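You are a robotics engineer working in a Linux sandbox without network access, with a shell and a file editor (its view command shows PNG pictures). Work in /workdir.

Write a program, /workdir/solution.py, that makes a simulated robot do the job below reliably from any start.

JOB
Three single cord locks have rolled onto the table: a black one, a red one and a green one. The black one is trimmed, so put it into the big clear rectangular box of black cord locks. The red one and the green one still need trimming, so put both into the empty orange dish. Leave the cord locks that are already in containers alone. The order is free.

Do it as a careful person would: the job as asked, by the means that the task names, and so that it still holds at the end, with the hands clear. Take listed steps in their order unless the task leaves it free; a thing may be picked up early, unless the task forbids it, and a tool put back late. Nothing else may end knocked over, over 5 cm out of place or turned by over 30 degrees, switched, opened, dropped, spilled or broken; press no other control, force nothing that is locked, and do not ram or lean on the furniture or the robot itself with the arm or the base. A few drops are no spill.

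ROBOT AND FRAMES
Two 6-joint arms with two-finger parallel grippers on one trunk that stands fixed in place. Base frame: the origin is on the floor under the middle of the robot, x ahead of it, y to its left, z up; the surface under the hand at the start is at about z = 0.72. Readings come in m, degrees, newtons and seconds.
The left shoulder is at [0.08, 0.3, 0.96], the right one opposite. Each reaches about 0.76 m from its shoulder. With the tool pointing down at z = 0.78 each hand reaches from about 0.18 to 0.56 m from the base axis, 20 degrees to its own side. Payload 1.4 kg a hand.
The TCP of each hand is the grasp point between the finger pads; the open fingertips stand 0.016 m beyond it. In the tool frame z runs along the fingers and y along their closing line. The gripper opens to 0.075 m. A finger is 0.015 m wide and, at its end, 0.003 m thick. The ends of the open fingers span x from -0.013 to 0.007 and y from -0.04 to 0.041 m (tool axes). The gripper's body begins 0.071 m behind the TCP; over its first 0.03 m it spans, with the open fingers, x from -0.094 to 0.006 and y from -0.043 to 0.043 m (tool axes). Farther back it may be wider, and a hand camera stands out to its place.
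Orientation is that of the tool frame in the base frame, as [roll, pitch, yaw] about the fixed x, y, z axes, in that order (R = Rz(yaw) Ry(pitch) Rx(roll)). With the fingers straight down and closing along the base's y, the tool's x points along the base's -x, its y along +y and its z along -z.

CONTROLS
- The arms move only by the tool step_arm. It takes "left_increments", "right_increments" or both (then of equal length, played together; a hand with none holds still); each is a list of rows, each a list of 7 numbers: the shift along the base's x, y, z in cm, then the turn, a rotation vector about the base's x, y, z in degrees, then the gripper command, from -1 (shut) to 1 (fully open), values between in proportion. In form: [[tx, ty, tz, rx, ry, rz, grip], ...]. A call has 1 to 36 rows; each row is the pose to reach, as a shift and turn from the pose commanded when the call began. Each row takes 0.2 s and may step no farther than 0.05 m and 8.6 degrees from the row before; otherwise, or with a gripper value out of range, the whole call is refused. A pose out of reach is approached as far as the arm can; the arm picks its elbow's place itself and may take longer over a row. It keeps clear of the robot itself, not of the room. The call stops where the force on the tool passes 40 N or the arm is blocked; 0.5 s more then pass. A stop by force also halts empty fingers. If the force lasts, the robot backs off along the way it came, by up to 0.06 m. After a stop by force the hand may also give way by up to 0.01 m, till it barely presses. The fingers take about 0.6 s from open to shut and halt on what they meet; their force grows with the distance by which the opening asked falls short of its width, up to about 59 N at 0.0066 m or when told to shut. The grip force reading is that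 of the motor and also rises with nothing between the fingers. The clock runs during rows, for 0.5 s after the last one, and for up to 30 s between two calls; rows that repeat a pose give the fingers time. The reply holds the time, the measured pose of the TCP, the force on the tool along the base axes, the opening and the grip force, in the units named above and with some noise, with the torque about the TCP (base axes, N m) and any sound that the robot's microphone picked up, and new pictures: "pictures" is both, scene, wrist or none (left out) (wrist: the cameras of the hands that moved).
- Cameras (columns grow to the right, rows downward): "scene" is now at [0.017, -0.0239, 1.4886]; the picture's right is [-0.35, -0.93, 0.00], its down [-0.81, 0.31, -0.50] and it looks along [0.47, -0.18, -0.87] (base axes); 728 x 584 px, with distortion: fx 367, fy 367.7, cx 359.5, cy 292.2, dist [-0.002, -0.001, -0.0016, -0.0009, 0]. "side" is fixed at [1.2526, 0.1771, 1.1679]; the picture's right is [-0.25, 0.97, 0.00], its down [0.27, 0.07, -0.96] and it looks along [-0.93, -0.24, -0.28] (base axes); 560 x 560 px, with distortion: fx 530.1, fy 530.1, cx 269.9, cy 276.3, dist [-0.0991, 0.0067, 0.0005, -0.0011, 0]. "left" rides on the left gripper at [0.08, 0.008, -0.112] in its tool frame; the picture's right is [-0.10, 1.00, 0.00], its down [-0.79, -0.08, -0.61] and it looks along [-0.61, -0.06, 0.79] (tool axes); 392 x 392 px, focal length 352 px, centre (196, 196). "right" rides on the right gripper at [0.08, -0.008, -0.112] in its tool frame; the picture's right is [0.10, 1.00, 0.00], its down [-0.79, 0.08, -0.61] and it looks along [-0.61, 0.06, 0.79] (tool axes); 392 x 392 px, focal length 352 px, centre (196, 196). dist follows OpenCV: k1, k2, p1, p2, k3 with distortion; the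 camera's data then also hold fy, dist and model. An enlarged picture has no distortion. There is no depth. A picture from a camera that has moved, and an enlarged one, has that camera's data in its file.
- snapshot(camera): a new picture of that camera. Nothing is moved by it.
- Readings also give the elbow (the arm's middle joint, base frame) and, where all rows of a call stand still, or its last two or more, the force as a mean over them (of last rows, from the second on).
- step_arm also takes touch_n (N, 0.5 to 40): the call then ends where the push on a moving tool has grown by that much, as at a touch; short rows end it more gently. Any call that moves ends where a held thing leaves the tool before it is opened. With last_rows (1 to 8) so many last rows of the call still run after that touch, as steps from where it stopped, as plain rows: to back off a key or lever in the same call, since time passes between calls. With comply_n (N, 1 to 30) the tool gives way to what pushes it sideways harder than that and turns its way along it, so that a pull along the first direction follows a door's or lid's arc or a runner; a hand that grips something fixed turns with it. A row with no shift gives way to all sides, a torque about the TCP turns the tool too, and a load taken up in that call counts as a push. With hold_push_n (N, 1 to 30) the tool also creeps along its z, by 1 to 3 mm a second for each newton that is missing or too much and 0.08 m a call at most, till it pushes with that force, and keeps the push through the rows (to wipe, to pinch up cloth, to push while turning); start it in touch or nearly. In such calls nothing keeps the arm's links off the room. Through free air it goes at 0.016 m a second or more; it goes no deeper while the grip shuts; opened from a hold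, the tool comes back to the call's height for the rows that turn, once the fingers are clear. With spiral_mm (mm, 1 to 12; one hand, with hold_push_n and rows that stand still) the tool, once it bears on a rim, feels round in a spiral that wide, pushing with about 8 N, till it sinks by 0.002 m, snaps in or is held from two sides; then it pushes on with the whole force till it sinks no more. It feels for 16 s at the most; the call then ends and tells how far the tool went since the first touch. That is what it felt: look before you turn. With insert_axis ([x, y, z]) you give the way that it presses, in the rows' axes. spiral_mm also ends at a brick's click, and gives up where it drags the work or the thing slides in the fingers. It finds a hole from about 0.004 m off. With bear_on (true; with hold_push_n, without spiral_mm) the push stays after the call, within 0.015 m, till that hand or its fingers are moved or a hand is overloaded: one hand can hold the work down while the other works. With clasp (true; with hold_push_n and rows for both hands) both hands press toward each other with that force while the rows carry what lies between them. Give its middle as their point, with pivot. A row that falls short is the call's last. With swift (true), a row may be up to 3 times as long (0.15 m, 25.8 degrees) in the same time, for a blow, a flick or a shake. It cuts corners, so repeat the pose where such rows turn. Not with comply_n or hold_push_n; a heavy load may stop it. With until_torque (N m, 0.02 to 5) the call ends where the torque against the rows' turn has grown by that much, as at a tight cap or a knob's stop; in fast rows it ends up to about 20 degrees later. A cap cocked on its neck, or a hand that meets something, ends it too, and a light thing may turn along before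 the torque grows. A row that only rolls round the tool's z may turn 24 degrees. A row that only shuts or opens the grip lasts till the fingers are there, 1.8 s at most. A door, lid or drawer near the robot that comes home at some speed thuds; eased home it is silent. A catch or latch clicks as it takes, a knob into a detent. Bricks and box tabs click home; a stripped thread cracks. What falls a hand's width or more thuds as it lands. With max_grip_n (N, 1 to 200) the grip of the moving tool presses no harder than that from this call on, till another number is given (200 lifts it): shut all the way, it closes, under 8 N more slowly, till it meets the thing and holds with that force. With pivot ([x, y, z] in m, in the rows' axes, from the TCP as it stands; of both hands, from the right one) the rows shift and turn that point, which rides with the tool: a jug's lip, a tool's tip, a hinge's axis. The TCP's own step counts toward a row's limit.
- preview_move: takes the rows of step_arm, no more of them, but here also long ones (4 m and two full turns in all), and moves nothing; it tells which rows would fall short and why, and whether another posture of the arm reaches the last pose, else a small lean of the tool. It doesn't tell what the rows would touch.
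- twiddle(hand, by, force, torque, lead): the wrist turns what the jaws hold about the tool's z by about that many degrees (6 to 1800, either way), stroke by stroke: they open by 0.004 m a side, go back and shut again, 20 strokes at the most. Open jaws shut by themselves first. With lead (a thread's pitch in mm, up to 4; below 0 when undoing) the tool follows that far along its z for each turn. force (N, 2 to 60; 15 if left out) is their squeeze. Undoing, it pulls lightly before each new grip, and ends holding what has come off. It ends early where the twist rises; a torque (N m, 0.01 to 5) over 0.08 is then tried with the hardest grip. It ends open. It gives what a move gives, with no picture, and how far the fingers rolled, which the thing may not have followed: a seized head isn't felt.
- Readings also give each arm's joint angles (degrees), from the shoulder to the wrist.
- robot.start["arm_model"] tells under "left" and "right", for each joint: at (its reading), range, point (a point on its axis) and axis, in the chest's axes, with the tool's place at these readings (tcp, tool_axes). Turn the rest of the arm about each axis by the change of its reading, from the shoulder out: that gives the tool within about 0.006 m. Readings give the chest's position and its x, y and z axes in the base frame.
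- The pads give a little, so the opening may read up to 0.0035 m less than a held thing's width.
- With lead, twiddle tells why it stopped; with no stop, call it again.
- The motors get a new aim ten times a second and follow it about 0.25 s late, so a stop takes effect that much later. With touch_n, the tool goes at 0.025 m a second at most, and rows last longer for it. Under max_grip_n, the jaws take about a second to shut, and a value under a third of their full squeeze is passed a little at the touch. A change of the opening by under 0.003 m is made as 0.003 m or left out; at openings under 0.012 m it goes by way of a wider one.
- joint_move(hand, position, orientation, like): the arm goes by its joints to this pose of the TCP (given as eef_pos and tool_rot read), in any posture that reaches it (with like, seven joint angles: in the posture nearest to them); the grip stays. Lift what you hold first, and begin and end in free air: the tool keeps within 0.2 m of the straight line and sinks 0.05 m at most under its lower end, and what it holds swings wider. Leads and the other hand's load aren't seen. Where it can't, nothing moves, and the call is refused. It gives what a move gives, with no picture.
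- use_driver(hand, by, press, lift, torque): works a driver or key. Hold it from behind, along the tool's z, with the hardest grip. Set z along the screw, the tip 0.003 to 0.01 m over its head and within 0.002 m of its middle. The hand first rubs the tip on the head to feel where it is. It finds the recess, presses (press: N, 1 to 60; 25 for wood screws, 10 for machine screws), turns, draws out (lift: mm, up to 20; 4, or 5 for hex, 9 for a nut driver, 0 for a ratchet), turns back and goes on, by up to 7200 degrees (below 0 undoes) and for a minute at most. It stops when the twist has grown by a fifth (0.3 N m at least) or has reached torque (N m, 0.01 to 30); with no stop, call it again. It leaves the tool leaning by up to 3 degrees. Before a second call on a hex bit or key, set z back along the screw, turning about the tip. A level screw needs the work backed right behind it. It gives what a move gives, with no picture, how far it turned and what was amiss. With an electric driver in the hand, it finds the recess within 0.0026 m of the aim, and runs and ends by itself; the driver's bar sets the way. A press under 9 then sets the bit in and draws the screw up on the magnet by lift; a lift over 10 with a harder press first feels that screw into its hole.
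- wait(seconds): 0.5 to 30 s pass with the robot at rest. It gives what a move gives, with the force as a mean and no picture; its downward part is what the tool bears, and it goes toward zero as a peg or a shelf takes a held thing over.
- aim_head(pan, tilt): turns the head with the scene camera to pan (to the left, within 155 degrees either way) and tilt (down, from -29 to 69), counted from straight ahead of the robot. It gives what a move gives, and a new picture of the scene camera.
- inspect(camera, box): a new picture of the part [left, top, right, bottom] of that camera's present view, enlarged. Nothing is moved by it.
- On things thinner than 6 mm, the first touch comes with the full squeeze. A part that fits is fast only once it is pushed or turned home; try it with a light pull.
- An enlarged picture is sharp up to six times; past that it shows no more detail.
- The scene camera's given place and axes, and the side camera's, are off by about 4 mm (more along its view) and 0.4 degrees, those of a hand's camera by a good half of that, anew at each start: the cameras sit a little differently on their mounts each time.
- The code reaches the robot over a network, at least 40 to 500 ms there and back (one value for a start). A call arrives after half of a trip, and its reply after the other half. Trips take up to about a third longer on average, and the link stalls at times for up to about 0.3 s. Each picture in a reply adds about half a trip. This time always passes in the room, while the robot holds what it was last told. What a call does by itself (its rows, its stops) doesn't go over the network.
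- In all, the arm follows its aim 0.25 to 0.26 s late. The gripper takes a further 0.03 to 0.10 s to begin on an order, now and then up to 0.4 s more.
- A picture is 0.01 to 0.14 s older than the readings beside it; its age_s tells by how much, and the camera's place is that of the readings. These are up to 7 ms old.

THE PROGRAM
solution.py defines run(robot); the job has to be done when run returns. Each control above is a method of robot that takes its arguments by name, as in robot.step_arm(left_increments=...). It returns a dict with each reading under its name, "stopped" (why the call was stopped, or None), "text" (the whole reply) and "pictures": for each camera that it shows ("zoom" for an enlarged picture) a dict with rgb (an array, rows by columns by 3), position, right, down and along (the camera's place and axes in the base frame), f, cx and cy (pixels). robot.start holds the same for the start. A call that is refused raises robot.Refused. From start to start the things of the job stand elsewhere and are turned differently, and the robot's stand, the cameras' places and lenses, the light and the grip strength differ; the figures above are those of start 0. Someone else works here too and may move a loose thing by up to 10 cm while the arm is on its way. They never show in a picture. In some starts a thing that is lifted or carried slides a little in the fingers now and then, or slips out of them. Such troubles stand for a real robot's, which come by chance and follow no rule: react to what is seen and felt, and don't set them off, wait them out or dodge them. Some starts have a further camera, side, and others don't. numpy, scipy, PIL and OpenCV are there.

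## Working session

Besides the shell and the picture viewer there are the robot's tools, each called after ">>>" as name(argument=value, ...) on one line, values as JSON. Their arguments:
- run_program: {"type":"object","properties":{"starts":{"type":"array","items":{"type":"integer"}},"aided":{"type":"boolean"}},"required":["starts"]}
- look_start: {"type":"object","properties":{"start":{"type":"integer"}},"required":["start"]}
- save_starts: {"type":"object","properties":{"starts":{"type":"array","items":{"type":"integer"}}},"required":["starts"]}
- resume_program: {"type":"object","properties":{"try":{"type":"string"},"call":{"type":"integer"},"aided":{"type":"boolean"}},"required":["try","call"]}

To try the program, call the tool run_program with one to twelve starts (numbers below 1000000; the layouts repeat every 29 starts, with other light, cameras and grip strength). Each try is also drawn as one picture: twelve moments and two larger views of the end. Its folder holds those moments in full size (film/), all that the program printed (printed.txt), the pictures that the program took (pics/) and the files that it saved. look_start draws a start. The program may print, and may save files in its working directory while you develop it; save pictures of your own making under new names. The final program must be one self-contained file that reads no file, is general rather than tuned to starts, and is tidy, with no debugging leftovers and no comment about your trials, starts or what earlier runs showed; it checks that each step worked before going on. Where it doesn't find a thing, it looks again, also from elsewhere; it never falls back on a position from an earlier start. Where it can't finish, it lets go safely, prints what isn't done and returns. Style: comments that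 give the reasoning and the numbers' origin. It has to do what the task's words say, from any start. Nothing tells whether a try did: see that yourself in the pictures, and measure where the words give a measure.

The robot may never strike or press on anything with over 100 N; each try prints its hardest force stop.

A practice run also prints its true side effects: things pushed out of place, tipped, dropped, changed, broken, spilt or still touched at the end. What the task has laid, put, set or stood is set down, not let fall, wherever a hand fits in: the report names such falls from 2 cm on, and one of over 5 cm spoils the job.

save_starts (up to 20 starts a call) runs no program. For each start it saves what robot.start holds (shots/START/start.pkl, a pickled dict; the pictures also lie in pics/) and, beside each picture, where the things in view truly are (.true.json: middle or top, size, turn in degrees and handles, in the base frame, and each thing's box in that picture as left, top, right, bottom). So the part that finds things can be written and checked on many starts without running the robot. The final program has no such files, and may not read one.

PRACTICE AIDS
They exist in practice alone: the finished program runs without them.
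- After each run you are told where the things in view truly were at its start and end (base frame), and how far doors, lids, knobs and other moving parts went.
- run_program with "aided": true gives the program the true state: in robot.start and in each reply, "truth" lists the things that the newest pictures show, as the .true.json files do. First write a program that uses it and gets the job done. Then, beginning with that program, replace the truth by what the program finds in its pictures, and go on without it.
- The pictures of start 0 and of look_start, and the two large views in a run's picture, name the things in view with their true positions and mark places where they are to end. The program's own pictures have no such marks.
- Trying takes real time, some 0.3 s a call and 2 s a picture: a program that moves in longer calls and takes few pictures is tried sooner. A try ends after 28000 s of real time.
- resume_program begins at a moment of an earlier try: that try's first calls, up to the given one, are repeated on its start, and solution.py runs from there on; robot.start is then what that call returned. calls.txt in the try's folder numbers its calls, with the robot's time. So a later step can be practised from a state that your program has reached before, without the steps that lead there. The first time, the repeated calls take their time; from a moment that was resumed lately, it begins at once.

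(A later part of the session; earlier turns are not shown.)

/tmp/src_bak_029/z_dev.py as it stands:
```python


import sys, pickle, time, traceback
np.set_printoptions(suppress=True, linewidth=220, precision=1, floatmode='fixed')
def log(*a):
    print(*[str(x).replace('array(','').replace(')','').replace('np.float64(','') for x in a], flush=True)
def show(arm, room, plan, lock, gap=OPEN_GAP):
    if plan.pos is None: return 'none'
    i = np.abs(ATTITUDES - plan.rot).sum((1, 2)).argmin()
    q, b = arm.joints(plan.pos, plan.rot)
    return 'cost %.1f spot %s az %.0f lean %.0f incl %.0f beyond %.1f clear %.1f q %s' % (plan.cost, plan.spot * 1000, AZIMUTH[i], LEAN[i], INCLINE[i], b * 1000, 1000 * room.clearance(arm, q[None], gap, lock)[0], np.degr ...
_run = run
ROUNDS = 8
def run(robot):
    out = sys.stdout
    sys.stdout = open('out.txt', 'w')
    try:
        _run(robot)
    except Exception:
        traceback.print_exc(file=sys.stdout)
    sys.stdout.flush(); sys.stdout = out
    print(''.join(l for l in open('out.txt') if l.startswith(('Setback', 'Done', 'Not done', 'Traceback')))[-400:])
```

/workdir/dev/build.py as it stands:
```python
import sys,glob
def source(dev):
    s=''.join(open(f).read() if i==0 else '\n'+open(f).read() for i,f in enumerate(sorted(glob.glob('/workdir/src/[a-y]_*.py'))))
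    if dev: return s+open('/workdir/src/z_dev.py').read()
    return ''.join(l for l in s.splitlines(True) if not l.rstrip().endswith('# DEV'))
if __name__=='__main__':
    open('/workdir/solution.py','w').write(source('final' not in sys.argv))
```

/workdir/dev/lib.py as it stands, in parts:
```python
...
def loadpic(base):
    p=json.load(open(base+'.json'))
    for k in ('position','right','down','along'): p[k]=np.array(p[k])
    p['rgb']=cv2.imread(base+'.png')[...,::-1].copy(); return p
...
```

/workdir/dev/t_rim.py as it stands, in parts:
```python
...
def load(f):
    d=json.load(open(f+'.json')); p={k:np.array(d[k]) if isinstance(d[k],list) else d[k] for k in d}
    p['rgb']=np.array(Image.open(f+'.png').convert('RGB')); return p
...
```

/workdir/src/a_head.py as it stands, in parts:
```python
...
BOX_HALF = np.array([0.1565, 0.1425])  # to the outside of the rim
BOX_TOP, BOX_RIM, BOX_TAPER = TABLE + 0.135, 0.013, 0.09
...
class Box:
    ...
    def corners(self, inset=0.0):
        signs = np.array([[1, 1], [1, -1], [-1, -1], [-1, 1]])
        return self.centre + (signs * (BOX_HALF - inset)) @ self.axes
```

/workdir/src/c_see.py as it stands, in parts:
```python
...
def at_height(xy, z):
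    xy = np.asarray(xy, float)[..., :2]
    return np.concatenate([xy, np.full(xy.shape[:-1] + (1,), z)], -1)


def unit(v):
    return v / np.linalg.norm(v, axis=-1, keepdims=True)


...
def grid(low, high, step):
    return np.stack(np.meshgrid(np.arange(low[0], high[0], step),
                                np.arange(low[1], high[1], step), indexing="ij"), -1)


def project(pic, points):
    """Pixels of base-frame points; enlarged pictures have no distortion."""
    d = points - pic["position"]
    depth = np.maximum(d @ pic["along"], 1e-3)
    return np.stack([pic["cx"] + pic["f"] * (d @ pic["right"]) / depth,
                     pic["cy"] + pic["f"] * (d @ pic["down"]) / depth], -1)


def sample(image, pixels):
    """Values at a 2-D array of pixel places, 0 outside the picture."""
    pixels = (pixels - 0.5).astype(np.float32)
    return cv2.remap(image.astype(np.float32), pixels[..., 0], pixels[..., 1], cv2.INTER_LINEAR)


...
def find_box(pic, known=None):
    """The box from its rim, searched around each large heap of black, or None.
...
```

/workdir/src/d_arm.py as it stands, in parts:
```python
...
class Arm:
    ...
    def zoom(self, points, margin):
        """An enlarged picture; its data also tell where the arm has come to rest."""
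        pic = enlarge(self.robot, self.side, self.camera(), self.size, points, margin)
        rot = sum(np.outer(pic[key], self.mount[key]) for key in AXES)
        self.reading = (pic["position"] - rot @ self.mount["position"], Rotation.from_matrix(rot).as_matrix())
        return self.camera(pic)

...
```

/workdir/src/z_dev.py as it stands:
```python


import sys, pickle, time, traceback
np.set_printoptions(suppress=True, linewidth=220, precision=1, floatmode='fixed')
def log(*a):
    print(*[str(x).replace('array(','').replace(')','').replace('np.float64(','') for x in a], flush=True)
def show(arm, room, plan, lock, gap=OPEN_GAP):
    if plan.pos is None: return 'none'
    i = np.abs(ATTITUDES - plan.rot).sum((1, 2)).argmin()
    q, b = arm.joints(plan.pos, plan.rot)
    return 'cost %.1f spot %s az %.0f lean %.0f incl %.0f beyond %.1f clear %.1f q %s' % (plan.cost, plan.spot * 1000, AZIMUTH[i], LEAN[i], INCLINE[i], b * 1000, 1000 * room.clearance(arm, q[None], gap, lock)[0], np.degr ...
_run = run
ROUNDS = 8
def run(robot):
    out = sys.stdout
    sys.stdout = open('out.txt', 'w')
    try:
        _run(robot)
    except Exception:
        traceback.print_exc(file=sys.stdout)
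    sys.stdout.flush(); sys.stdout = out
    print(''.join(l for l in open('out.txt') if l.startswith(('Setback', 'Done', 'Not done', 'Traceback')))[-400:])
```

View /workdir/runs/038_start69/film.png

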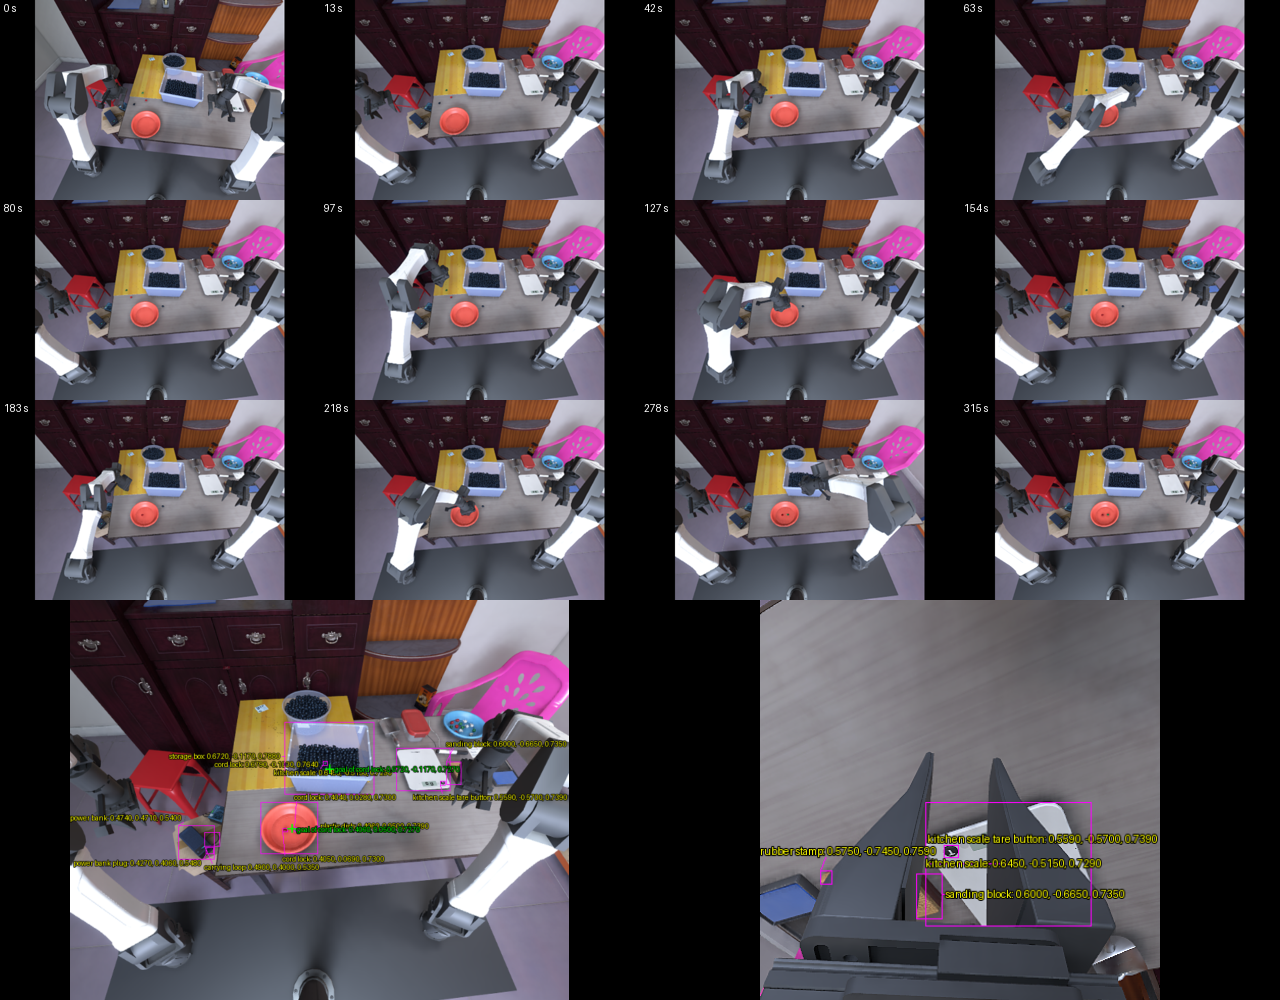

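```bash
cd /workdir && for r in 023_start1 027_start6 029_start8; do echo == $r; grep -n -B7 -A3 "slipped\|left the\|leaves" runs/$r/out.txt | grep -v "mount\|known\|step joints\|spots" | cut -c1-220 | head -24; done
```

```text
== 023_start1
234-   step right 1 [445.8 170.1 759.1] gap 0.0304 0.0 F [-4.3, -6.7, 1.8] el 55.1 
237-  sight green [-1.6 -1.9  1.4]
238-  in tool [ 2.8  0.1 13.7] grip [ 1.4  0.0 15.7] errors [ 0.2 -0.9 -0.8 -3.9 -2.4 -0.5] [19.9 -1.1  2.5] resid [-0.3  1.1  1.4]
239-  miss [-1.6 -1.5  1.1] False
240:   step right 5 [448.7 173.0 761.7] gap 0.0 40.1 F [0.0, 0.7, 0.7] el 54.7 stopped in row 4 (right hand: the held thing left the tool; the commanded pose is now the measured one
241:PAD 3.0 the right arm stopped: stopped in row 4 (right hand: the held thing left the tool; the commanded pose is now the measured one
242-   step right 5 [448.6 173.1 761.7] gap 0.024 0.1 F [0.0, 0.8, 0.6] el 54.7 
243-  travel right height 920.0 clear 124.54738664394566
244-   go right by [-10.1 -12.3 176.8]
== 027_start6
157-  miss [-1.7  1.2 -0.9] False
158-   step left 6 [578.1 188.6 742.5] gap 0.0141 6.1 F [-2.5, 0.4, 0.9] el 51.6 
160-  now dish [0.0 0.0] box [0.0 0.0]
161- dish cost 1.0 spot [318.0 -40.0 730.4] az 0 lean 20 incl 0 beyond -131.9 clear 19.6 q [-56.0  45.0 -84.0 -40.0  16.0 -54.0]
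162-  travel left height 807.8280816358999 clear 34.02111955299625
163-   go left by [ 0.0  0.0 68.3]
164:   step left 8 [575.5 188.6 763.7] gap 0.0 0.1 F [0.5, 0.6, 0.1] el 51.9 stopped in row 4 (left hand: the held thing left the tool; the commanded pose is now the measured one
165:Setback: the left arm stopped: stopped in row 4 (left hand): the held thing left the tool; the commanded pose is now the measured one
166-   step left 6 [575.4 188.3 763.8] gap 0.0241 0.0 F [-0.3, 0.1, 0.4] el 51.9 
167-  travel left height 919.9999999999999 clear 155.23882479629728
168-   go left by [-28.1   6.6 159.2]
== 029_start8
313-  miss [-1.3  0.8 -2.1] False
314-   step left 1 [541.2 106.5 753.6] gap 0.0304 0.0 F [-10.7, 1.5, 2.1] el 66.4 
317-  sight red [-0.0  0.1 -0.4]
318-  in tool [-1.8  0.5 11.7] grip [-1.1  0.0 11.8] errors [-0.7 -1.6  0.3 -3.4  2.9  2.1] [15.4  1.7  3.4] resid [ 0.1 -0.0  1.2]
319-  miss [-0.4  0.8 -0.2] False
320:   step left 6 [544.6 104.6 755.4] gap 0.0 0.0 F [-0.6, -0.1, 2.2] el 66.1 stopped in row 4 (left hand: the held thing left the tool; the commanded pose is now the measured one
321:Setback: the left arm stopped: stopped in row 4 (left hand): the held thing left the tool; the commanded pose is now the measured one
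322-   step left 6 [544.8 104.8 756.0] gap 0.0239 0.1 F [-0.3, -0.5, -0.7] el 66.1 
323-  travel left height 920.0 clear 79.6959741645169
324-   go left by [  0.0  -0.0 179.5]
```

```bash
cd /workdir && cat dev/xb.sh; ls exp dev; python3 - <<'E'
import glob,re,numpy as np
for r in sorted(glob.glob('runs/03[0-8]*')):
    try: t=open(r+'/out.txt').read()
    except: continue
    ds=[[float(v) for v in m] for m in re.findall(r'survey dish \[ *(-?[\d.]+) +(-?[\d.]+)\] box \[ *(-?[\d.]+) +(-?[\d.]+)\]',t)]
    ds=np.array(ds)
    if len(ds)==0: continue
    d=np.abs(ds-ds[0]).max(0)
    s=int(r.split('start')[1])
    print(r[5:],'layout',s%29,d.round(), len(ds), re.findall('Setback.*',t))
E
```

```text
#!/bin/bash
# build with an experiment
cd /workdir; python3 dev/build.py; python3 - $1 <<'P'
import sys
s=open('/workdir/solution.py').read()
s=s.replace('ROUNDS = 8\n','ROUNDS = 8\n'+open(sys.argv[1]).read())
open('/workdir/solution.py','w').write(s)
compile(s,'x','exec')
P
dev:
a.png
an1.py
b.png
boxopt.py
build.py
callno.py
core0.py
ctx.sh
dz.py
e1.py
e2.py
e3.py
e4.py
e5.py
ed.py
grasps.py
hands.py
hp.py
kin.py
lg.sh
lib.py
m0.png
m1.png
m2.png
m3.png
m4.png
mm.py
mont.py
mounts.py
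pics.py
pk.sh
summ.py
t_ball.py
t_body.py
t_box.py
t_fit.py
t_fit2.py
t_plan.py
t_polar.py
t_res.py
t_res2.py
t_res3.py
t_rim.py
t_see.py
t_spots.py
t_z.py
x_body.py
x_pad.py
x_roll.py
x_scale.py
x_settle.py
xb.sh

exp:
depth.py
pre.py
touch.py
032_start11 layout 11 [0. 0. 0. 0.] 1 []
032_start7 layout 7 [0. 0. 0. 0.] 1 []
033_start40 layout 11 [0. 0. 0. 0.] 1 []
034_start13 layout 13 [2. 4. 0. 0.] 6 ['Setback: the black lock may have been moved']
034_start21 layout 21 [0. 2. 1. 0.] 5 []
034_start28 layout 28 [0. 2. 3. 0.] 4 []
034_start8 layout 8 [6. 4. 0. 0.] 4 []
035_start41 layout 12 [0. 4. 1. 0.] 4 []
035_start44 layout 15 [4. 2. 1. 0.] 5 []
035_start48 layout 19 [0. 0. 0. 0.] 5 []
035_start49 layout 20 [0. 0. 0. 0.] 5 []
035_start52 layout 23 [2. 4. 1. 0.] 5 ['Setback: the black lock may have been moved']
035_start53 layout 24 [4. 2. 0. 0.] 5 []
036_start31 layout 2 [6. 2. 0. 0.] 4 []
036_start43 layout 14 [2. 2. 3. 1.] 4 []
036_start45 layout 16 [2. 2. 0. 0.] 4 []
036_start46 layout 17 [2. 4. 2. 0.] 4 []
036_start47 layout 18 [4. 2. 4. 0.] 4 []
036_start56 layout 27 [4. 2. 2. 1.] 5 []
037_start58 layout 0 [0. 2. 0. 0.] 5 []
037_start59 layout 1 [4. 0. 3. 0.] 5 []
037_start61 layout 3 [0. 2. 0. 0.] 5 []
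037_start62 layout 4 [2. 2. 1. 1.] 5 []
037_start63 layout 5 [ 4.  0. 18. 18.] 5 []
037_start64 layout 6 [6. 6. 2. 7.] 5 []
038_start65 layout 7 [4. 0. 0. 0.] 5 []
038_start67 layout 9 [0. 0. 1. 0.] 4 []
038_start68 layout 10 [0. 0. 0. 0.] 5 []
038_start69 layout 11 [46. 68.  1.  0.] 5 []
038_start80 layout 22 [ 8. 76.  3.  0.] 5 []
038_start83 layout 25 [4. 0. 0. 0.] 5 []
038_start84 layout 26 [2. 2. 0. 0.] 5 []
```

```bash
cd /workdir && grep -n "now dish\|survey\|known box\| box cost" runs/037_start63/out.txt | cut -c1-150; grep -n "survey" runs/037_start64/out.txt | cut -c1-90; cat dev/pics.py dev/t_box.py; ls runs/037_start63 runs/037_start63/pics | head -40
```

```text
16:survey dish [358.0 -40.0] box [ 726.0 -179.0] -83.50000000000001 [('black', [599.9, 105.1, 726.4], 124.0, ('green', [529.1,  93.8, 726.4], 316.0, (
29:   known box 75.94929
30:  now dish [0.0 0.0] box [0.0 0.0]
59:   known box 75.52047
60:  now dish [0.0 0.0] box [0.0 0.0]
71:   known box 76.05582
72:  now dish [-6.0  0.0] box [0.0 0.0]
114:survey dish [358.0 -40.0] box [ 708.0 -197.0] 5.0 [('green', [346.6, -31.3, 730.4], 288.0, ('black', [599.9, 105.1, 726.4], 124.0, ('red', [583.4,
127:   known box 77.02572
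128:  now dish [0.0 0.0] box [0.0 0.0]
157:   known box 76.808334
158:  now dish [0.0 0.0] box [0.0 0.0]
202:survey dish [358.0 -40.0] box [ 708.0 -197.0] 5.0 [('green', [346.6, -31.3, 730.4], 288.0, ('black', [501.3,  25.1, 726.4], 40.0, ('red', [583.5, 
215:   known box 31.881338
216:  now dish [-4.0  0.0] box [17.0 18.0]
243:   known box 68.40669
244:  now dish [-4.0  0.0] box [0.0 0.0]
245: box cost 5.7 spot [ 736.6 -162.5  769.4] az 60 lean 42 incl -35 beyond -7.8 clear 13.1 q [ 12.0   9.0 -22.0 -26.0  12.0 -56.0]
255:   known box 33.66677
256:  now dish [0.0 0.0] box [-34.0  -2.0]
257: box cost 0.5 spot [ 702.4 -164.4  760.4] az 75 lean 25 incl -35 beyond -13.8 clear 25.5 q [ 14.0  14.0 -28.0 -34.0   7.0 -66.0]
261:   known box 42.766964
262:  now dish [0.0 0.0] box [0.0 0.0]
301:survey dish [358.0 -40.0] box [ 709.0 -197.0] 4.0 [('green', [346.6, -31.3, 730.4], 288.0, ('red', [583.5,  31.7, 726.4], 96.0] {'red'}
314:   known box 76.782196
315:  now dish [0.0 0.0] box [0.0 0.0]
350:   known box 76.73921
351:  now dish [0.0 0.0] box [0.0 0.0]
368:   known box 76.83752
369:  now dish [-6.0  0.0] box [0.0 0.0]
411:survey dish [354.0 -40.0] box [ 708.0 -197.0] 5.0 [('green', [343.3, -31.0, 730.4], 292.0, ('red', [357.6, -68.1, 730.4], 76.0] set(
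16:survey dish [306.0 -48.0] box [ 634.0 -131.0] -79.0 [('black', [633.7,  86.8, 726.4], 2
116:survey dish [304.0 -50.0] box [ 633.0 -131.0] -79.49999999999999 [('green', [286.5, -3
215:survey dish [300.0 -54.0] box [ 632.0 -124.0] -78.0 [('green', [284.7, -35.6, 730.4], 
311:survey dish [300.0 -54.0] box [ 634.0 -131.0] -79.0 [('green', [284.7, -35.5, 730.4], 
397:survey dish [300.0 -54.0] box [ 632.0 -124.0] -78.0 [('green', [284.7, -35.6, 730.4], 
import sys,json,glob,numpy as np
for f in sorted(glob.glob(sys.argv[1]+'/pics/*zoom.json')):
    d=json.load(open(f)); p=np.array(d['position'])
    if p[2]<1.3: print(f[-13:-10],(p*1000).round().astype(int).tolist(),int(d['f']),end=' | ')
import sys,glob
sys.path.insert(0,'/workdir/dev')
from build import source
from lib import loadpic
exec(source(True))
def score(pic,box):
    blue = np.log(cv2.GaussianBlur(pic["rgb"][..., 2].astype(np.float32), (0, 0), 1.0) + 20)
    return rim_contrast(pic,blue,box.centre[None],np.arctan2(*box.axes[0,::-1]))[0][0]
first=None
for f in sorted(glob.glob(sys.argv[1]+'/pics/*zoom.png'))[:int(sys.argv[2])]:
    p=loadpic(f[:-4])
    if p['position'][2]<1.3 or p['f']>1200: continue
    b=find_box(p); first=first or b
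    print(f[-12:-9],round(p['f']),b and (b.centre-first.centre)*1000,b and round(score(p,b),2),round(score(p,first),2))
runs/037_start63:
calls.txt
film
film.png
out.txt
pics
printed.txt
solution.py

runs/037_start63/pics:
000_left.json
000_left.png
000_right.json
000_right.png
000_scene.json
000_scene.png
000_side.json
000_side.png
004_scene.json
004_scene.png
005_zoom.json
005_zoom.png
006_zoom.json
006_zoom.png
007_zoom.json
007_zoom.png
008_zoom.json
008_zoom.png
009_zoom.json
009_zoom.png
016_zoom.json
016_zoom.png
017_zoom.json
017_zoom.png
019_zoom.json
019_zoom.png
020_zoom.json
020_zoom.png
024_zoom.json
024_zoom.png
```

```bash
cd /workdir && cat dev/lib.py | head -40; python3 dev/t_box.py runs/037_start63 200; python3 - <<'E'
import json,glob
for s in (0,5,6,11):
    for f in glob.glob(f'shots/{s}/pics/*scene.true.json')[:1]:
        d=json.load(open(f))
        d=d if isinstance(d,list) else d.get('things',d)
        for t in d:
            if 'box' in t.get('name','') or 'dish' in t.get('name',''): print(s,t)
E
```

```text
import numpy as np,cv2,pickle,json
from scipy.spatial.transform import Rotation as Rot
def proj(p,X):
    d=np.asarray(X,float)-p['position']; z=d@p['along']
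    x=(d@p['right'])/z; y=(d@p['down'])/z
    if 'dist' in p:
        k1,k2,p1,p2,k3=p['dist']; r2=x*x+y*y; s=1+k1*r2+k2*r2*r2+k3*r2**3
        x,y=x*s+2*p1*x*y+p2*(r2+2*x*x), y*s+p1*(r2+2*y*y)+2*p2*x*y
    return np.stack([p['cx']+p['f']*x, p['cy']+p.get('fy',p['f'])*y],-1)
def ray(p,uv):
    uv=np.asarray(uv,float)
    d=p['along']+((uv[...,0:1]-p['cx'])/p['f'])*p['right']+((uv[...,1:2]-p['cy'])/p.get('fy',p['f']))*p['down']
    return d/np.linalg.norm(d,axis=-1,keepdims=True)
def onz(p,uv,z):
    d=ray(p,uv); return p['position']+d*((z-p['position'][2])/d[...,2:3])
def pose(o,h):
    return np.array(o[h+'_eef_pos']),Rot.from_euler('xyz',o[h+'_tool_rot'],degrees=True).as_matrix()
def loadpic(base):
    p=json.load(open(base+'.json'))
    for k in ('position','right','down','along'): p[k]=np.array(p[k])
    p['rgb']=cv2.imread(base+'.png')[...,::-1].copy(); return p
def ortho(p,O,a,b,ra,rb,px):
    A,B=np.meshgrid(np.arange(ra[0],ra[1],px),np.arange(rb[0],rb[1],px))
    uv=proj(p,np.asarray(O)+A[...,None]*np.asarray(a)+B[...,None]*np.asarray(b)).astype(np.float32)
    return cv2.remap(p['rgb'],uv[...,0],uv[...,1],cv2.INTER_LINEAR)
005 500 [0.0 0.0] 0.74 0.74
017 500 [-18.0 -18.0] 0.77 0.76
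035 500 [-18.0 -18.0] 0.77 0.76
040 500 [-18.0 -18.0] 0.75 0.76
061 500 [-18.0 -18.0] 0.77 0.76
072 500 [-18.0 -18.0] 0.77 0.76
090 500 [-18.0 -18.0] 0.77 0.76
108 500 [-18.0 -18.0] 0.77 0.76
121 500 [-1.0  0.0] 0.52 0.51
136 500 [3.0 1.0] 0.72 0.67
141 500 [-35.0  -2.0] 0.56 0.4
144 500 [-17.0 -20.0] 0.53 0.46
161 500 [-17.0 -18.0] 0.77 0.74
170 500 [-18.0 -18.0] 0.77 0.72
189 500 [-18.0 -18.0] 0.77 0.72
196 500 [-17.0 -18.0] 0.77 0.73
217 500 [-18.0 -18.0] 0.77 0.74
0 {'name': 'storage box', 'centre': [0.673, -0.232, 0.788], 'size': [0.313, 0.285, 0.136], 'yaw': -7.0, 'tilt': 0, 'foot_top_z': [0.72, 0.855], 'box': [277, 128, 406, 259]}
0 {'name': 'plastic dish', 'centre': [0.331, 0.017, 0.739], 'size': [0.2, 0.198, 0.037], 'yaw': -81.0, 'tilt': 0, 'foot_top_z': [0.72, 0.757], 'box': [238, 309, 334, 399]}
5 {'name': 'storage box', 'centre': [0.693, -0.192, 0.788], 'size': [0.313, 0.285, 0.136], 'yaw': -174.0, 'tilt': 0, 'foot_top_z': [0.72, 0.855], 'box': [294, 186, 418, 301]}
5 {'name': 'plastic dish', 'centre': [0.351, -0.039, 0.739], 'size': [0.2, 0.198, 0.037], 'yaw': -138.0, 'tilt': 0, 'foot_top_z': [0.72, 0.757], 'box': [290, 330, 373, 408]}
6 {'name': 'storage box', 'centre': [0.614, -0.121, 0.788], 'size': [0.313, 0.285, 0.136], 'yaw': -78.0, 'tilt': 0, 'foot_top_z': [0.72, 0.855], 'box': [252, 198, 382, 313]}
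6 {'name': 'plastic dish', 'centre': [0.294, -0.044, 0.739], 'size': [0.2, 0.198, 0.037], 'yaw': 8.0, 'tilt': 0, 'foot_top_z': [0.72, 0.757], 'box': [289, 328, 367, 404]}
11 {'name': 'storage box', 'centre': [0.672, -0.117, 0.788], 'size': [0.313, 0.285, 0.136], 'yaw': -98.0, 'tilt': 0, 'foot_top_z': [0.72, 0.855], 'box': [385, 143, 543, 283]}
11 {'name': 'plastic dish', 'centre': [0.359, 0.12, 0.739], 'size': [0.2, 0.198, 0.037], 'yaw': 156.0, 'tilt': 0, 'foot_top_z': [0.72, 0.757], 'box': [290, 284, 385, 370]}
```

View /workdir/runs/037_start63/pics/005_zoom.png

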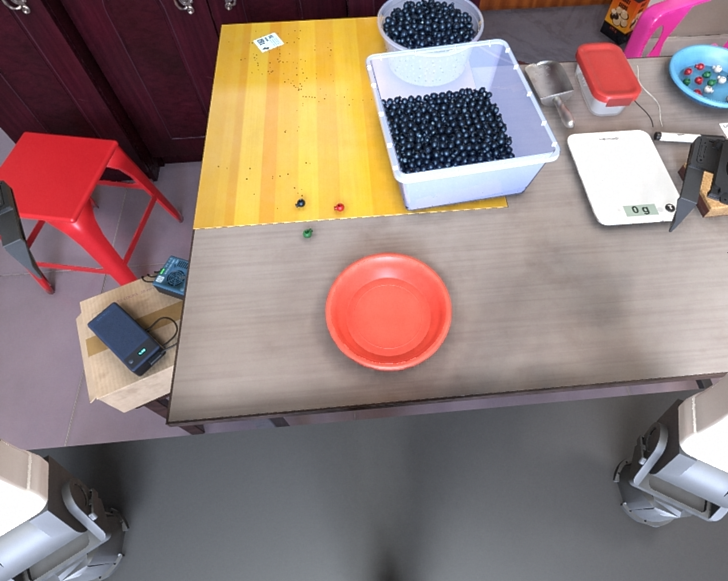

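```bash
cd /workdir && cat > dev/t_box2.py <<'E'
import sys,glob
sys.path.insert(0,'/workdir/dev')
from build import source
from lib import loadpic
exec(source(True))
def draw(p,boxes,z=BOX_TOP,step=0.0006):
    c=boxes[0].centre
    cells=grid(c-0.22,c+0.22,step)
    v=sample(p['rgb'],project(p,at_height(cells,z))).astype(np.uint8).copy()
    for b,col in zip(boxes,[(255,0,0),(0,160,0),(0,0,255)]):
        for ins in (0,):
            pts=((b.corners(ins)-cells[0,0])/step)[:,::-1]
            cv2.polylines(v,[np.round(pts*8).astype(np.int32)],True,col,1,cv2.LINE_AA,3)
    return v[::-1,::-1]
def mk(x,y,a):
    a=np.radians(a); return Box(np.array([x,y])/1000,np.array([[np.cos(a),np.sin(a)],[-np.sin(a),np.cos(a)]]))
if __name__=='__main__':
    p=loadpic('runs/037_start63/pics/005_zoom')
    q=loadpic('runs/037_start63/pics/141_zoom')
    v=np.hstack([draw(p,[mk(726,-179,-83.5),mk(708,-197,5)]),draw(q,[mk(726,-179,-83.5),mk(708,-197,5),mk(691,-181,5)])])
    cv2.imwrite('dev/a.png',v[...,::-1])
E
python3 dev/t_box2.py
```

```text
(no output)
```

View /workdir/dev/a.png

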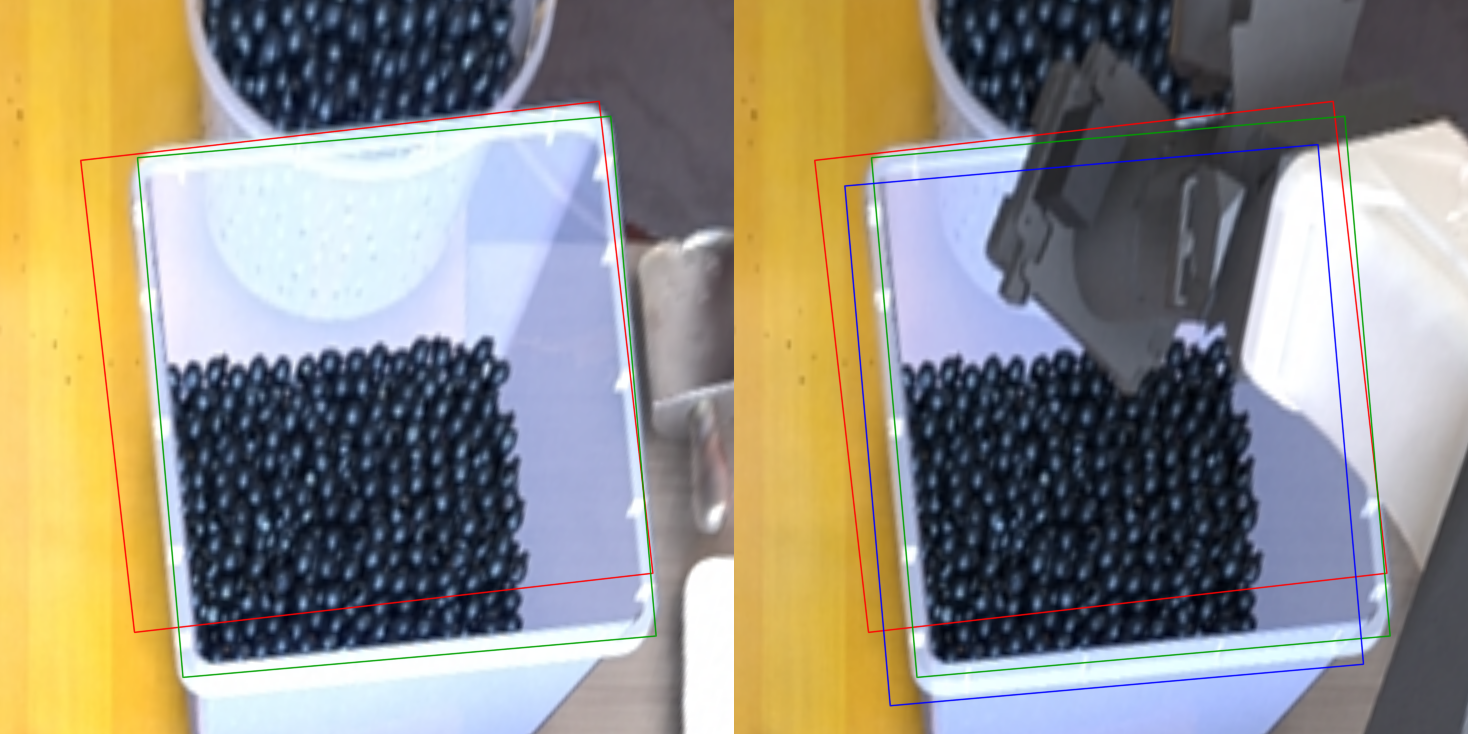

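```bash
cd /workdir && cat > /tmp/t.py <<'E'
import sys
sys.path.insert(0,'/workdir/dev')
from t_box2 import *
p=loadpic('runs/037_start63/pics/005_zoom')
b=find_box(p); print(b)
blue = np.log(cv2.GaussianBlur(p["rgb"][..., 2].astype(np.float32), (0, 0), 1.0) + 20)
np.set_printoptions(precision=2)
for b in (b,mk(726,-179,-83.5),mk(708,-197,5),mk(708,-193,6)):
    centres=b.centre[None]; axes=b.axes; pic=p
    along = np.linspace(-0.85, 0.85, 14)[:, None]
    view = unit(np.mean(centres, 0) - pic["position"][:2])
    print(b.centre*1000,view)
    for i, sign in ((0, 1), (0, -1), (1, 1), (1, -1)):
        normal = sign * axes[i]
        edge = centres[:, None] + BOX_HALF[i] * normal + along * BOX_HALF[1 - i] * axes[1 - i]
        for inset, away in ((0.0, normal), (BOX_RIM, -normal)):
            if away @ view > -0.3:
                on, off = (sample(blue, project(pic, at_height(edge - inset * normal + d * away, BOX_TOP))) for d in (-0.003, 0.003))
                print('  ',normal,inset,np.tanh((on - off) / 0.08).mean(-1), (on-off).mean())
E
python3 /tmp/t.py
```

```text
Box(centre=array([ 0.7, -0.2]), axes=array([[ 0.1, -1.0],
       [ 1.0,  0.1]]))
[ 726.00 -179.00] [ 0.97 -0.24]
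   [ 0.11 -0.99] 0.0 [0.93] 0.21280551
   [-0.11  0.99] 0.013 [0.49] 0.051361833
   [0.99 0.11] 0.0 [0.90] 0.4082877
   [-0.99 -0.11] 0.013 [0.63] 0.19159368
[ 726.00 -179.00] [ 0.97 -0.24]
   [ 0.11 -0.99] 0.0 [0.93] 0.21280551
   [-0.11  0.99] 0.013 [0.49] 0.051361833
   [0.99 0.11] 0.0 [0.90] 0.4082877
   [-0.99 -0.11] 0.013 [0.63] 0.19159368
[ 708.00 -197.00] [ 0.96 -0.27]
   [1.00 0.09] 0.0 [0.67] 0.08053442
   [-1.00 -0.09] 0.013 [0.91] 0.37131995
   [-0.09  1.00] 0.013 [0.39] 0.28781393
   [ 0.09 -1.00] 0.0 [1.00] 0.4560464
[ 708.00 -193.00] [ 0.96 -0.26]
   [0.99 0.10] 0.0 [0.73] 0.08580331
   [-0.99 -0.10] 0.013 [0.82] 0.348946
   [-0.10  0.99] 0.013 [0.36] 0.47532013
   [ 0.10 -0.99] 0.0 [0.23] 0.023948874
```

```bash
cd /workdir && cat > dev/boxset.py <<'E'
# overview pictures with the true box, shifted into the head's frame by the locks' offset
import sys,glob,re,json,pickle,numpy as np
sys.path.insert(0,'/workdir/dev')
from lib import loadpic
truth={}
for s in range(29):
    box=None; locks=[]
    for f in glob.glob(f'/workdir/shots/{s}/pics/*.true.json')+glob.glob(f'/workdir/shots/{s+29}/pics/*.true.json'):
        d=json.load(open(f)); d=d if isinstance(d,list) else d.get('things',d)
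        for t in d:
            if t['name']=='storage box': box=(t['centre'][:2],t['yaw'])
            if t['name']=='cord lock': locks.append(t['centre'][:2])
    truth[s]=(box,np.unique(np.array(locks),axis=0))
out=[]
for r in sorted(glob.glob('/workdir/runs/0[23]*')):
    try: t=open(r+'/out.txt').read()
    except: continue
    m=re.search(r'survey dish.*',t)
    if not m: continue
    s=int(r.split('start')[1]); box,locks=truth[s%29]
    L=np.array([[float(a),float(b)] for a,b in re.findall(r"', \[ *(-?[\d.]+), +(-?[\d.]+), 726",m.group(0))])/1000
    if len(L)<3 or box is None or len(locks)<3: continue
    off=np.array([l-locks[np.linalg.norm(locks-l,axis=1).argmin()] for l in L])
    if np.ptp(off,axis=0).max()>0.006: continue
    k=0
    for f in sorted(glob.glob(r+'/pics/*zoom.json')):
        d=json.load(open(f))
        if d['position'][2]>1.3 and d['f']<700:
            out.append((f[:-5],k,np.array(box[0])+off.mean(0),box[1])); k+=1
pickle.dump(out,open('/workdir/dev/boxset.pkl','wb'))
print(len(out),len({o[0].split('/')[3] for o in out}),len({o[0].split('/')[3].split('start')[1] for o in out}))
E
python3 dev/boxset.py; nproc
cat > dev/t_box3.py <<'E'
import sys,pickle
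sys.path.insert(0,'/workdir/dev')
from t_box2 import *
from multiprocessing import Pool
if len(sys.argv)>2: exec(open(sys.argv[2]).read())
log=lambda *a:None
S=pickle.load(open('/workdir/dev/boxset.pkl','rb'))
seen=set(); first=[]
for s in S[::-1]:
    n=s[0].split('/')[3].split('start')[1]
    if s[1]==0 and n not in seen: seen.add(n); first.append(s)
def one(s):
    cv2.setNumThreads(1)
    p=loadpic(s[0]); b=find_box(p)
    if b is None: return s[0],None
    return s[0],(b.centre-s[2])*1000,(np.degrees(np.arctan2(*b.axes[0,::-1]))-s[3]+90)%180-90
if __name__=='__main__':
    t=time.time()
    with Pool(4) as P: R=P.map(one,first)
    E=np.array([[*r[1],r[2]] for r in R if r[1] is not None])
    for r in R:
        if r[1] is None or abs(r[1]).max()>6 or abs(r[2])>1.6: print(r[0][14:],*r[1:])
    ok=abs(E[:,2])<10
    print(len(R),'median',np.median(E,0),'sd',E[ok].std(0),'time',time.time()-t)
E
python3 dev/t_box3.py x
```

```text
748 51 40
2
038_start83/pics/005_zoom [-5.1  6.9] 0.0
038_start80/pics/005_zoom [-6.9 -0.5] 0.5
037_start64/pics/005_zoom [ 1.8 -8.7] -1.0
037_start63/pics/005_zoom [20.8 11.5] -89.5
037_start62/pics/005_zoom [-3.5 -6.0] -1.0
037_start58/pics/005_zoom [-6.5  2.5] 0.5
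036_start46/pics/005_zoom [-7.3  0.6] 0.5
035_start49/pics/005_zoom [ 0.6 -4.3] -2.0
034_start8/pics/005_zoom [-2.6  0.9] 2.0
032_start11/pics/005_zoom [-6.7  5.7] 0.5
026_start1/pics/005_zoom [-6.2 -1.1] 0.5
021_start27/pics/005_zoom [ 1.4 -7.0] 0.0
40 median [-3.0  0.3  0.0] sd [2.3 3.3 0.7] time 44.252655029296875
```

```bash
cd /workdir && cat > dev/t_box4.py <<'E'
# colour across each side of the rim, for the true box, averaged along the side
import sys,pickle
sys.path.insert(0,'/workdir/dev')
from t_box2 import *
log=lambda *a:None
S=pickle.load(open('/workdir/dev/boxset.pkl','rb'))
seen=set(); first=[]
for s in S[::-1]:
    n=s[0].split('/')[3].split('start')[1]
    if s[1]==0 and n not in seen: seen.add(n); first.append(s)
ims=[]
for s in first[:40:4]+[x for x in first if 'start63' in x[0]]+[x for x in first if 'start64' in x[0]]:
    p=loadpic(s[0]); b=mk(*(s[2]*1000+[-3,0]),s[3])
    v=draw(p,[b],step=0.0011)
    ims.append(v[20:380,20:380])
cv2.imwrite('dev/a.png',np.vstack([np.hstack(ims[i:i+4]) for i in (0,4,8)])[...,::-1])
E
python3 dev/t_box4.py
```

```text
(no output)
```

View /workdir/dev/a.png

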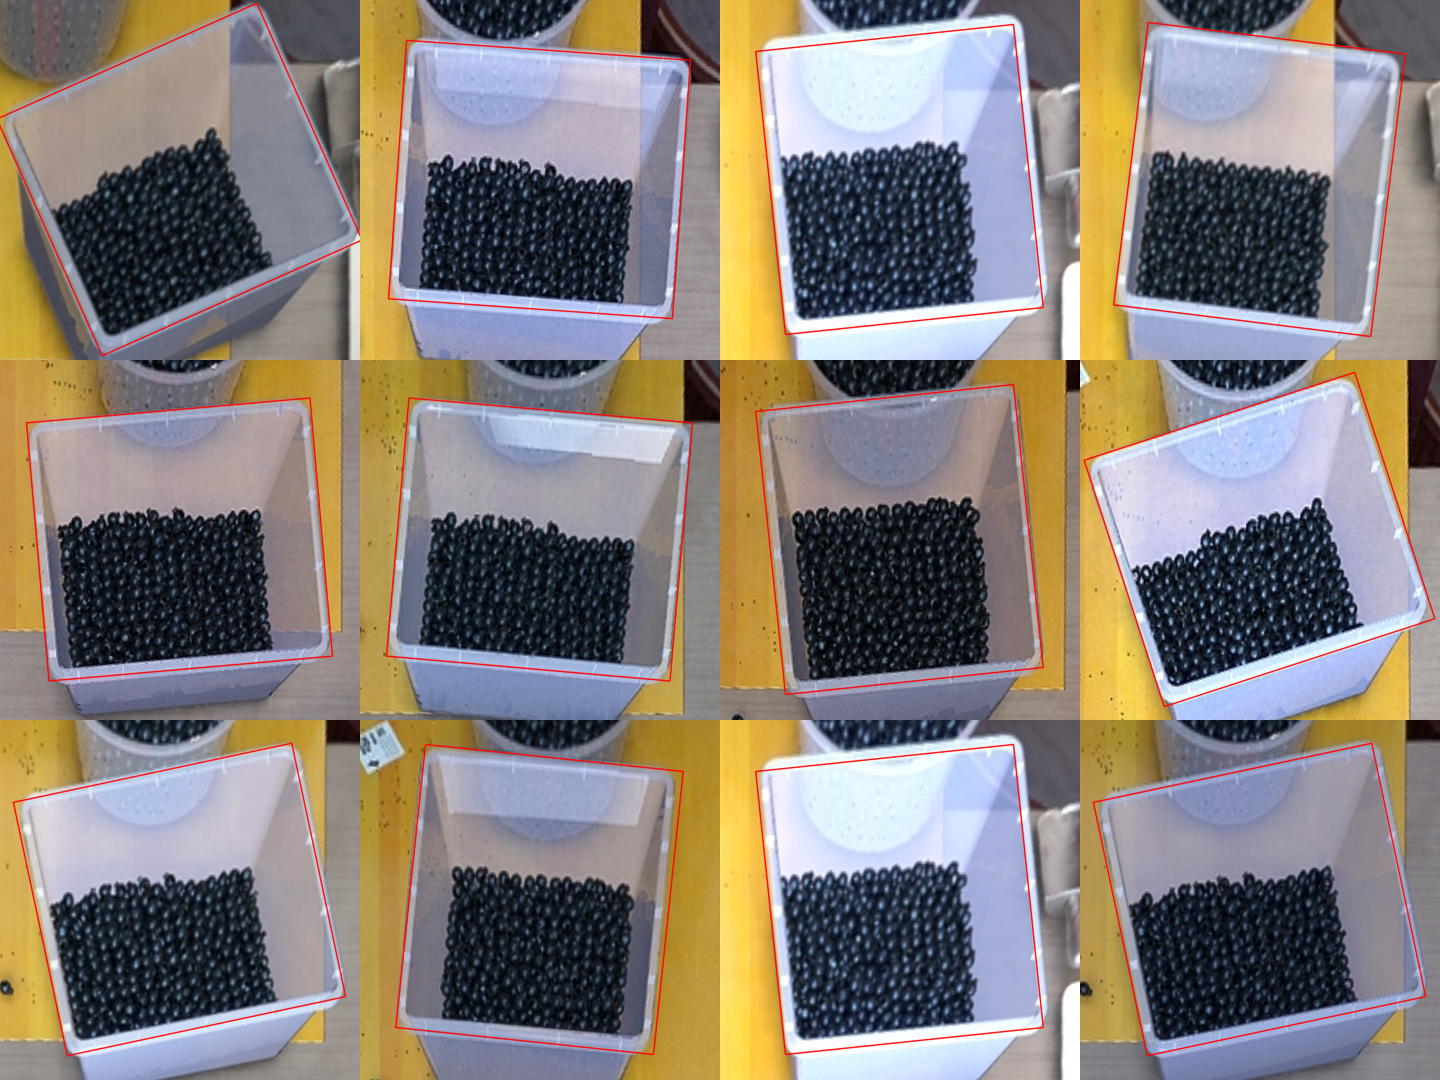

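```bash
cd /workdir && cat > dev/t_box5.py <<'E'
import sys,pickle
sys.path.insert(0,'/workdir/dev')
from t_box2 import *
log=lambda *a:None
S=pickle.load(open('/workdir/dev/boxset.pkl','rb'))
seen=set(); first=[]
for s in S[::-1]:
    n=s[0].split('/')[3].split('start')[1]
    if s[1]==0 and n not in seen: seen.add(n); first.append(s)
def prep(pic):
    r,g,b=np.moveaxis(cv2.GaussianBlur(pic['rgb'].astype(np.float32),(0,0),1.0),-1,0)
    plastic=np.clip((b-0.85*r)/(0.1*r+1),0,1)*np.clip((b-60)/30,0,1)
    return np.log(b+20),plastic
def contrast(pic,ims,centres,yaw,gate=True,soft=0.08,skirt=None,d0=0.003,lim=-0.3):
    blue,plastic=ims
    axes = np.array([[np.cos(yaw), np.sin(yaw)], [-np.sin(yaw), np.cos(yaw)]])
    along = np.linspace(-0.85, 0.85, 14)[:, None]
    view = unit(np.mean(centres, 0) - pic["position"][:2])
    total = weight = 0
    for i, sign in ((0, 1), (0, -1), (1, 1), (1, -1)):
        normal = sign * axes[i]
        edge = centres[:, None] + BOX_HALF[i] * normal + along * BOX_HALF[1 - i] * axes[1 - i]
        for inset, away in ((0.0, normal), (BOX_RIM, -normal)):
            e=edge-inset*normal
            if skirt:
                # how far the skirt's lower edge appears beyond the outer edge, toward the camera
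                mid=(edge.mean((0,1))-pic['position'][:2])@normal*skirt/(pic['position'][2]-BOX_TOP+skirt)
                e=edge+normal*max(-mid,0) if inset==0 else edge-normal*max(inset,mid)
            elif away @ view <= lim: continue
            pon,poff=(project(pic, at_height(e + d * away, BOX_TOP)) for d in (-d0, d0))
            t=np.tanh((sample(blue,pon)-sample(blue,poff))/soft)
            if gate==1: t=t*sample(plastic,pon)
            if gate==2: t=(t+1)*sample(plastic,pon)-1
            total=total+t.mean(-1); weight+=1
    return total/weight
def best(pic,ims,c,yaw,**k):
    for reach,fine,turn,ft in ((0.04,0.004,6,2.0),(0.005,0.001,2,0.5)):
        o=np.arange(-reach,reach+fine/2,fine); C=c+np.stack(np.meshgrid(o,o),-1).reshape(-1,2)
        Y=yaw+np.radians(np.arange(-turn,turn+ft/2,ft))
        sc=np.array([contrast(pic,ims,C,a,**k) for a in Y]); i,j=np.unravel_index(sc.argmax(),sc.shape)
        yaw,c=Y[i],C[j]
    return sc[i,j],c,yaw
if __name__=='__main__':
  P=[(s,loadpic(s[0])) for s in first]; P=[(s,p,prep(p)) for s,p in P]
  for k in eval(sys.argv[1]):
    R=[]
    for s,p,ims in P:
        a=best(p,ims,s[2],np.radians(s[3]+0.7),**k); b=best(p,ims,s[2],np.radians(s[3]+90.7),**k)
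        R.append([a[0],a[0]-b[0],*(a[1]-s[2])*1000,np.degrees(a[2])-s[3]])
    R=np.array(R); np.set_printoptions(precision=2)
    print(k,'score min/med %.2f %.2f'%(R[:,0].min(),np.median(R[:,0])),'margins',np.sort(R[:,1])[[0,1,2,20]],'err med',np.median(R[:,2:],0),'sd',R[:,2:].std(0),'max',abs(R[:,2:]-np.median(R[:,2:],0)).max(0),flush=True)
E
python3 dev/t_box5.py "[dict(gate=0),dict(gate=1),dict(gate=2),dict(gate=2,soft=.15),dict(gate=2,skirt=.012),dict(gate=2,skirt=.018),dict(gate=2,skirt=.012,soft=.15),dict(gate=2,skirt=.012,d0=.0045),dict(gate=2,d0=.0045)]"
```

```text
{'gate': 0} score min/med 0.65 0.96 margins [0.00 0.09 0.18 0.37] err med [-3.00 -0.00  0.20] sd [2.46 3.60 0.77] max [6.00 9.00 2.50]
{'gate': 1} score min/med 0.58 0.81 margins [0.06 0.16 0.17 0.32] err med [-5.00 -0.00  0.20] sd [2.42 3.17 0.69] max [8.00 7.00 2.50]
{'gate': 2} score min/med 0.18 0.73 margins [-0.06  0.10  0.20  0.50] err med [-5.00 -1.00  0.20] sd [2.73 3.20 0.69] max [8.00 8.00 2.50]
{'gate': 2, 'soft': 0.15} score min/med 0.16 0.66 margins [-0.08  0.08  0.18  0.45] err med [-4.00 -1.00  0.20] sd [2.63 3.19 0.69] max [8.00 8.00 2.50]
{'gate': 2, 'skirt': 0.012} score min/med 0.27 0.59 margins [-0.05  0.06  0.11  0.42] err med [-3.00 -1.00 -0.05] sd [2.33 3.45 0.68] max [5.00 7.00 2.25]
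{'gate': 2, 'skirt': 0.018} score min/med 0.18 0.54 margins [-0.04  0.05  0.10  0.38] err med [-2.00 -1.00 -0.30] sd [3.52 3.72 0.75] max [7.00 8.00 2.50]
{'gate': 2, 'skirt': 0.012, 'soft': 0.15} score min/med 0.21 0.51 margins [-0.07  0.06  0.08  0.36] err med [-3.50 -0.50  0.20] sd [2.33 3.46 0.62] max [5.50 6.50 1.50]
{'gate': 2, 'skirt': 0.012, 'd0': 0.0045} score min/med 0.44 0.81 margins [-0.04  0.13  0.24  0.48] err med [-3.00 -0.00  0.20] sd [2.50 3.29 0.61] max [7.00 9.00 1.50]
{'gate': 2, 'd0': 0.0045} score min/med 0.37 0.86 margins [-0.02  0.20  0.34  0.56] err med [-4.00 -0.00  0.20] sd [3.08 2.92 0.54] max [8.00 8.00 1.50]
```

```bash
cd /workdir && sed -i 's|    plastic=np.clip.*|    plastic=((b>0.6*r)\&(r>60)).astype(np.float32)|' dev/t_box5.py && python3 dev/t_box5.py "[dict(gate=2),dict(gate=2,d0=.0045),dict(gate=2,d0=.0045,soft=.15),dict(gate=2,d0=.0045,soft=.25),dict(gate=2,skirt=.012,d0=.0045),dict(gate=2,skirt=.012,d0=.0045,soft=.2),dict(gate=1,d0=.0045,soft=.15),dict(gate=2,d0=.0045,soft=.15,lim=-0.6)]"
```

```text
{'gate': 2} score min/med 0.63 0.95 margins [0.18 0.22 0.26 0.52] err med [-3.00 -0.00  0.20] sd [2.28 2.91 0.52] max [5.00 7.00 1.00]
{'gate': 2, 'd0': 0.0045} score min/med 0.77 0.98 margins [0.33 0.35 0.37 0.54] err med [-4.00 -0.00  0.20] sd [2.78 3.05 0.68] max [7.00 7.00 2.00]
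{'gate': 2, 'd0': 0.0045, 'soft': 0.15} score min/med 0.70 0.94 margins [0.28 0.34 0.34 0.51] err med [-3.00 -0.00  0.20] sd [2.19 3.07 0.65] max [6.00 7.00 2.00]
{'gate': 2, 'd0': 0.0045, 'soft': 0.25} score min/med 0.63 0.87 margins [0.23 0.30 0.30 0.47] err med [-3.00 -0.00  0.20] sd [2.24 3.09 0.62] max [7.00 7.00 2.00]
{'gate': 2, 'skirt': 0.012, 'd0': 0.0045} score min/med 0.61 0.89 margins [0.24 0.27 0.27 0.45] err med [-2.00 -0.00  0.20] sd [2.01 3.11 0.62] max [5.00 8.00 1.50]
{'gate': 2, 'skirt': 0.012, 'd0': 0.0045, 'soft': 0.2} score min/med 0.52 0.79 margins [0.18 0.21 0.26 0.40] err med [-2.00 -0.00 -0.30] sd [2.11 3.29 0.59] max [5.00 7.00 1.00]
{'gate': 1, 'd0': 0.0045, 'soft': 0.15} score min/med 0.70 0.94 margins [0.19 0.22 0.23 0.43] err med [-3.00 -0.00  0.20] sd [2.31 3.13 0.65] max [7.00 7.00 2.00]
{'gate': 2, 'd0': 0.0045, 'soft': 0.15, 'lim': -0.6} score min/med 0.70 0.94 margins [0.27 0.28 0.34 0.51] err med [-3.00 -0.00  0.20] sd [2.28 3.24 0.57] max [6.00 7.00 1.50]
```

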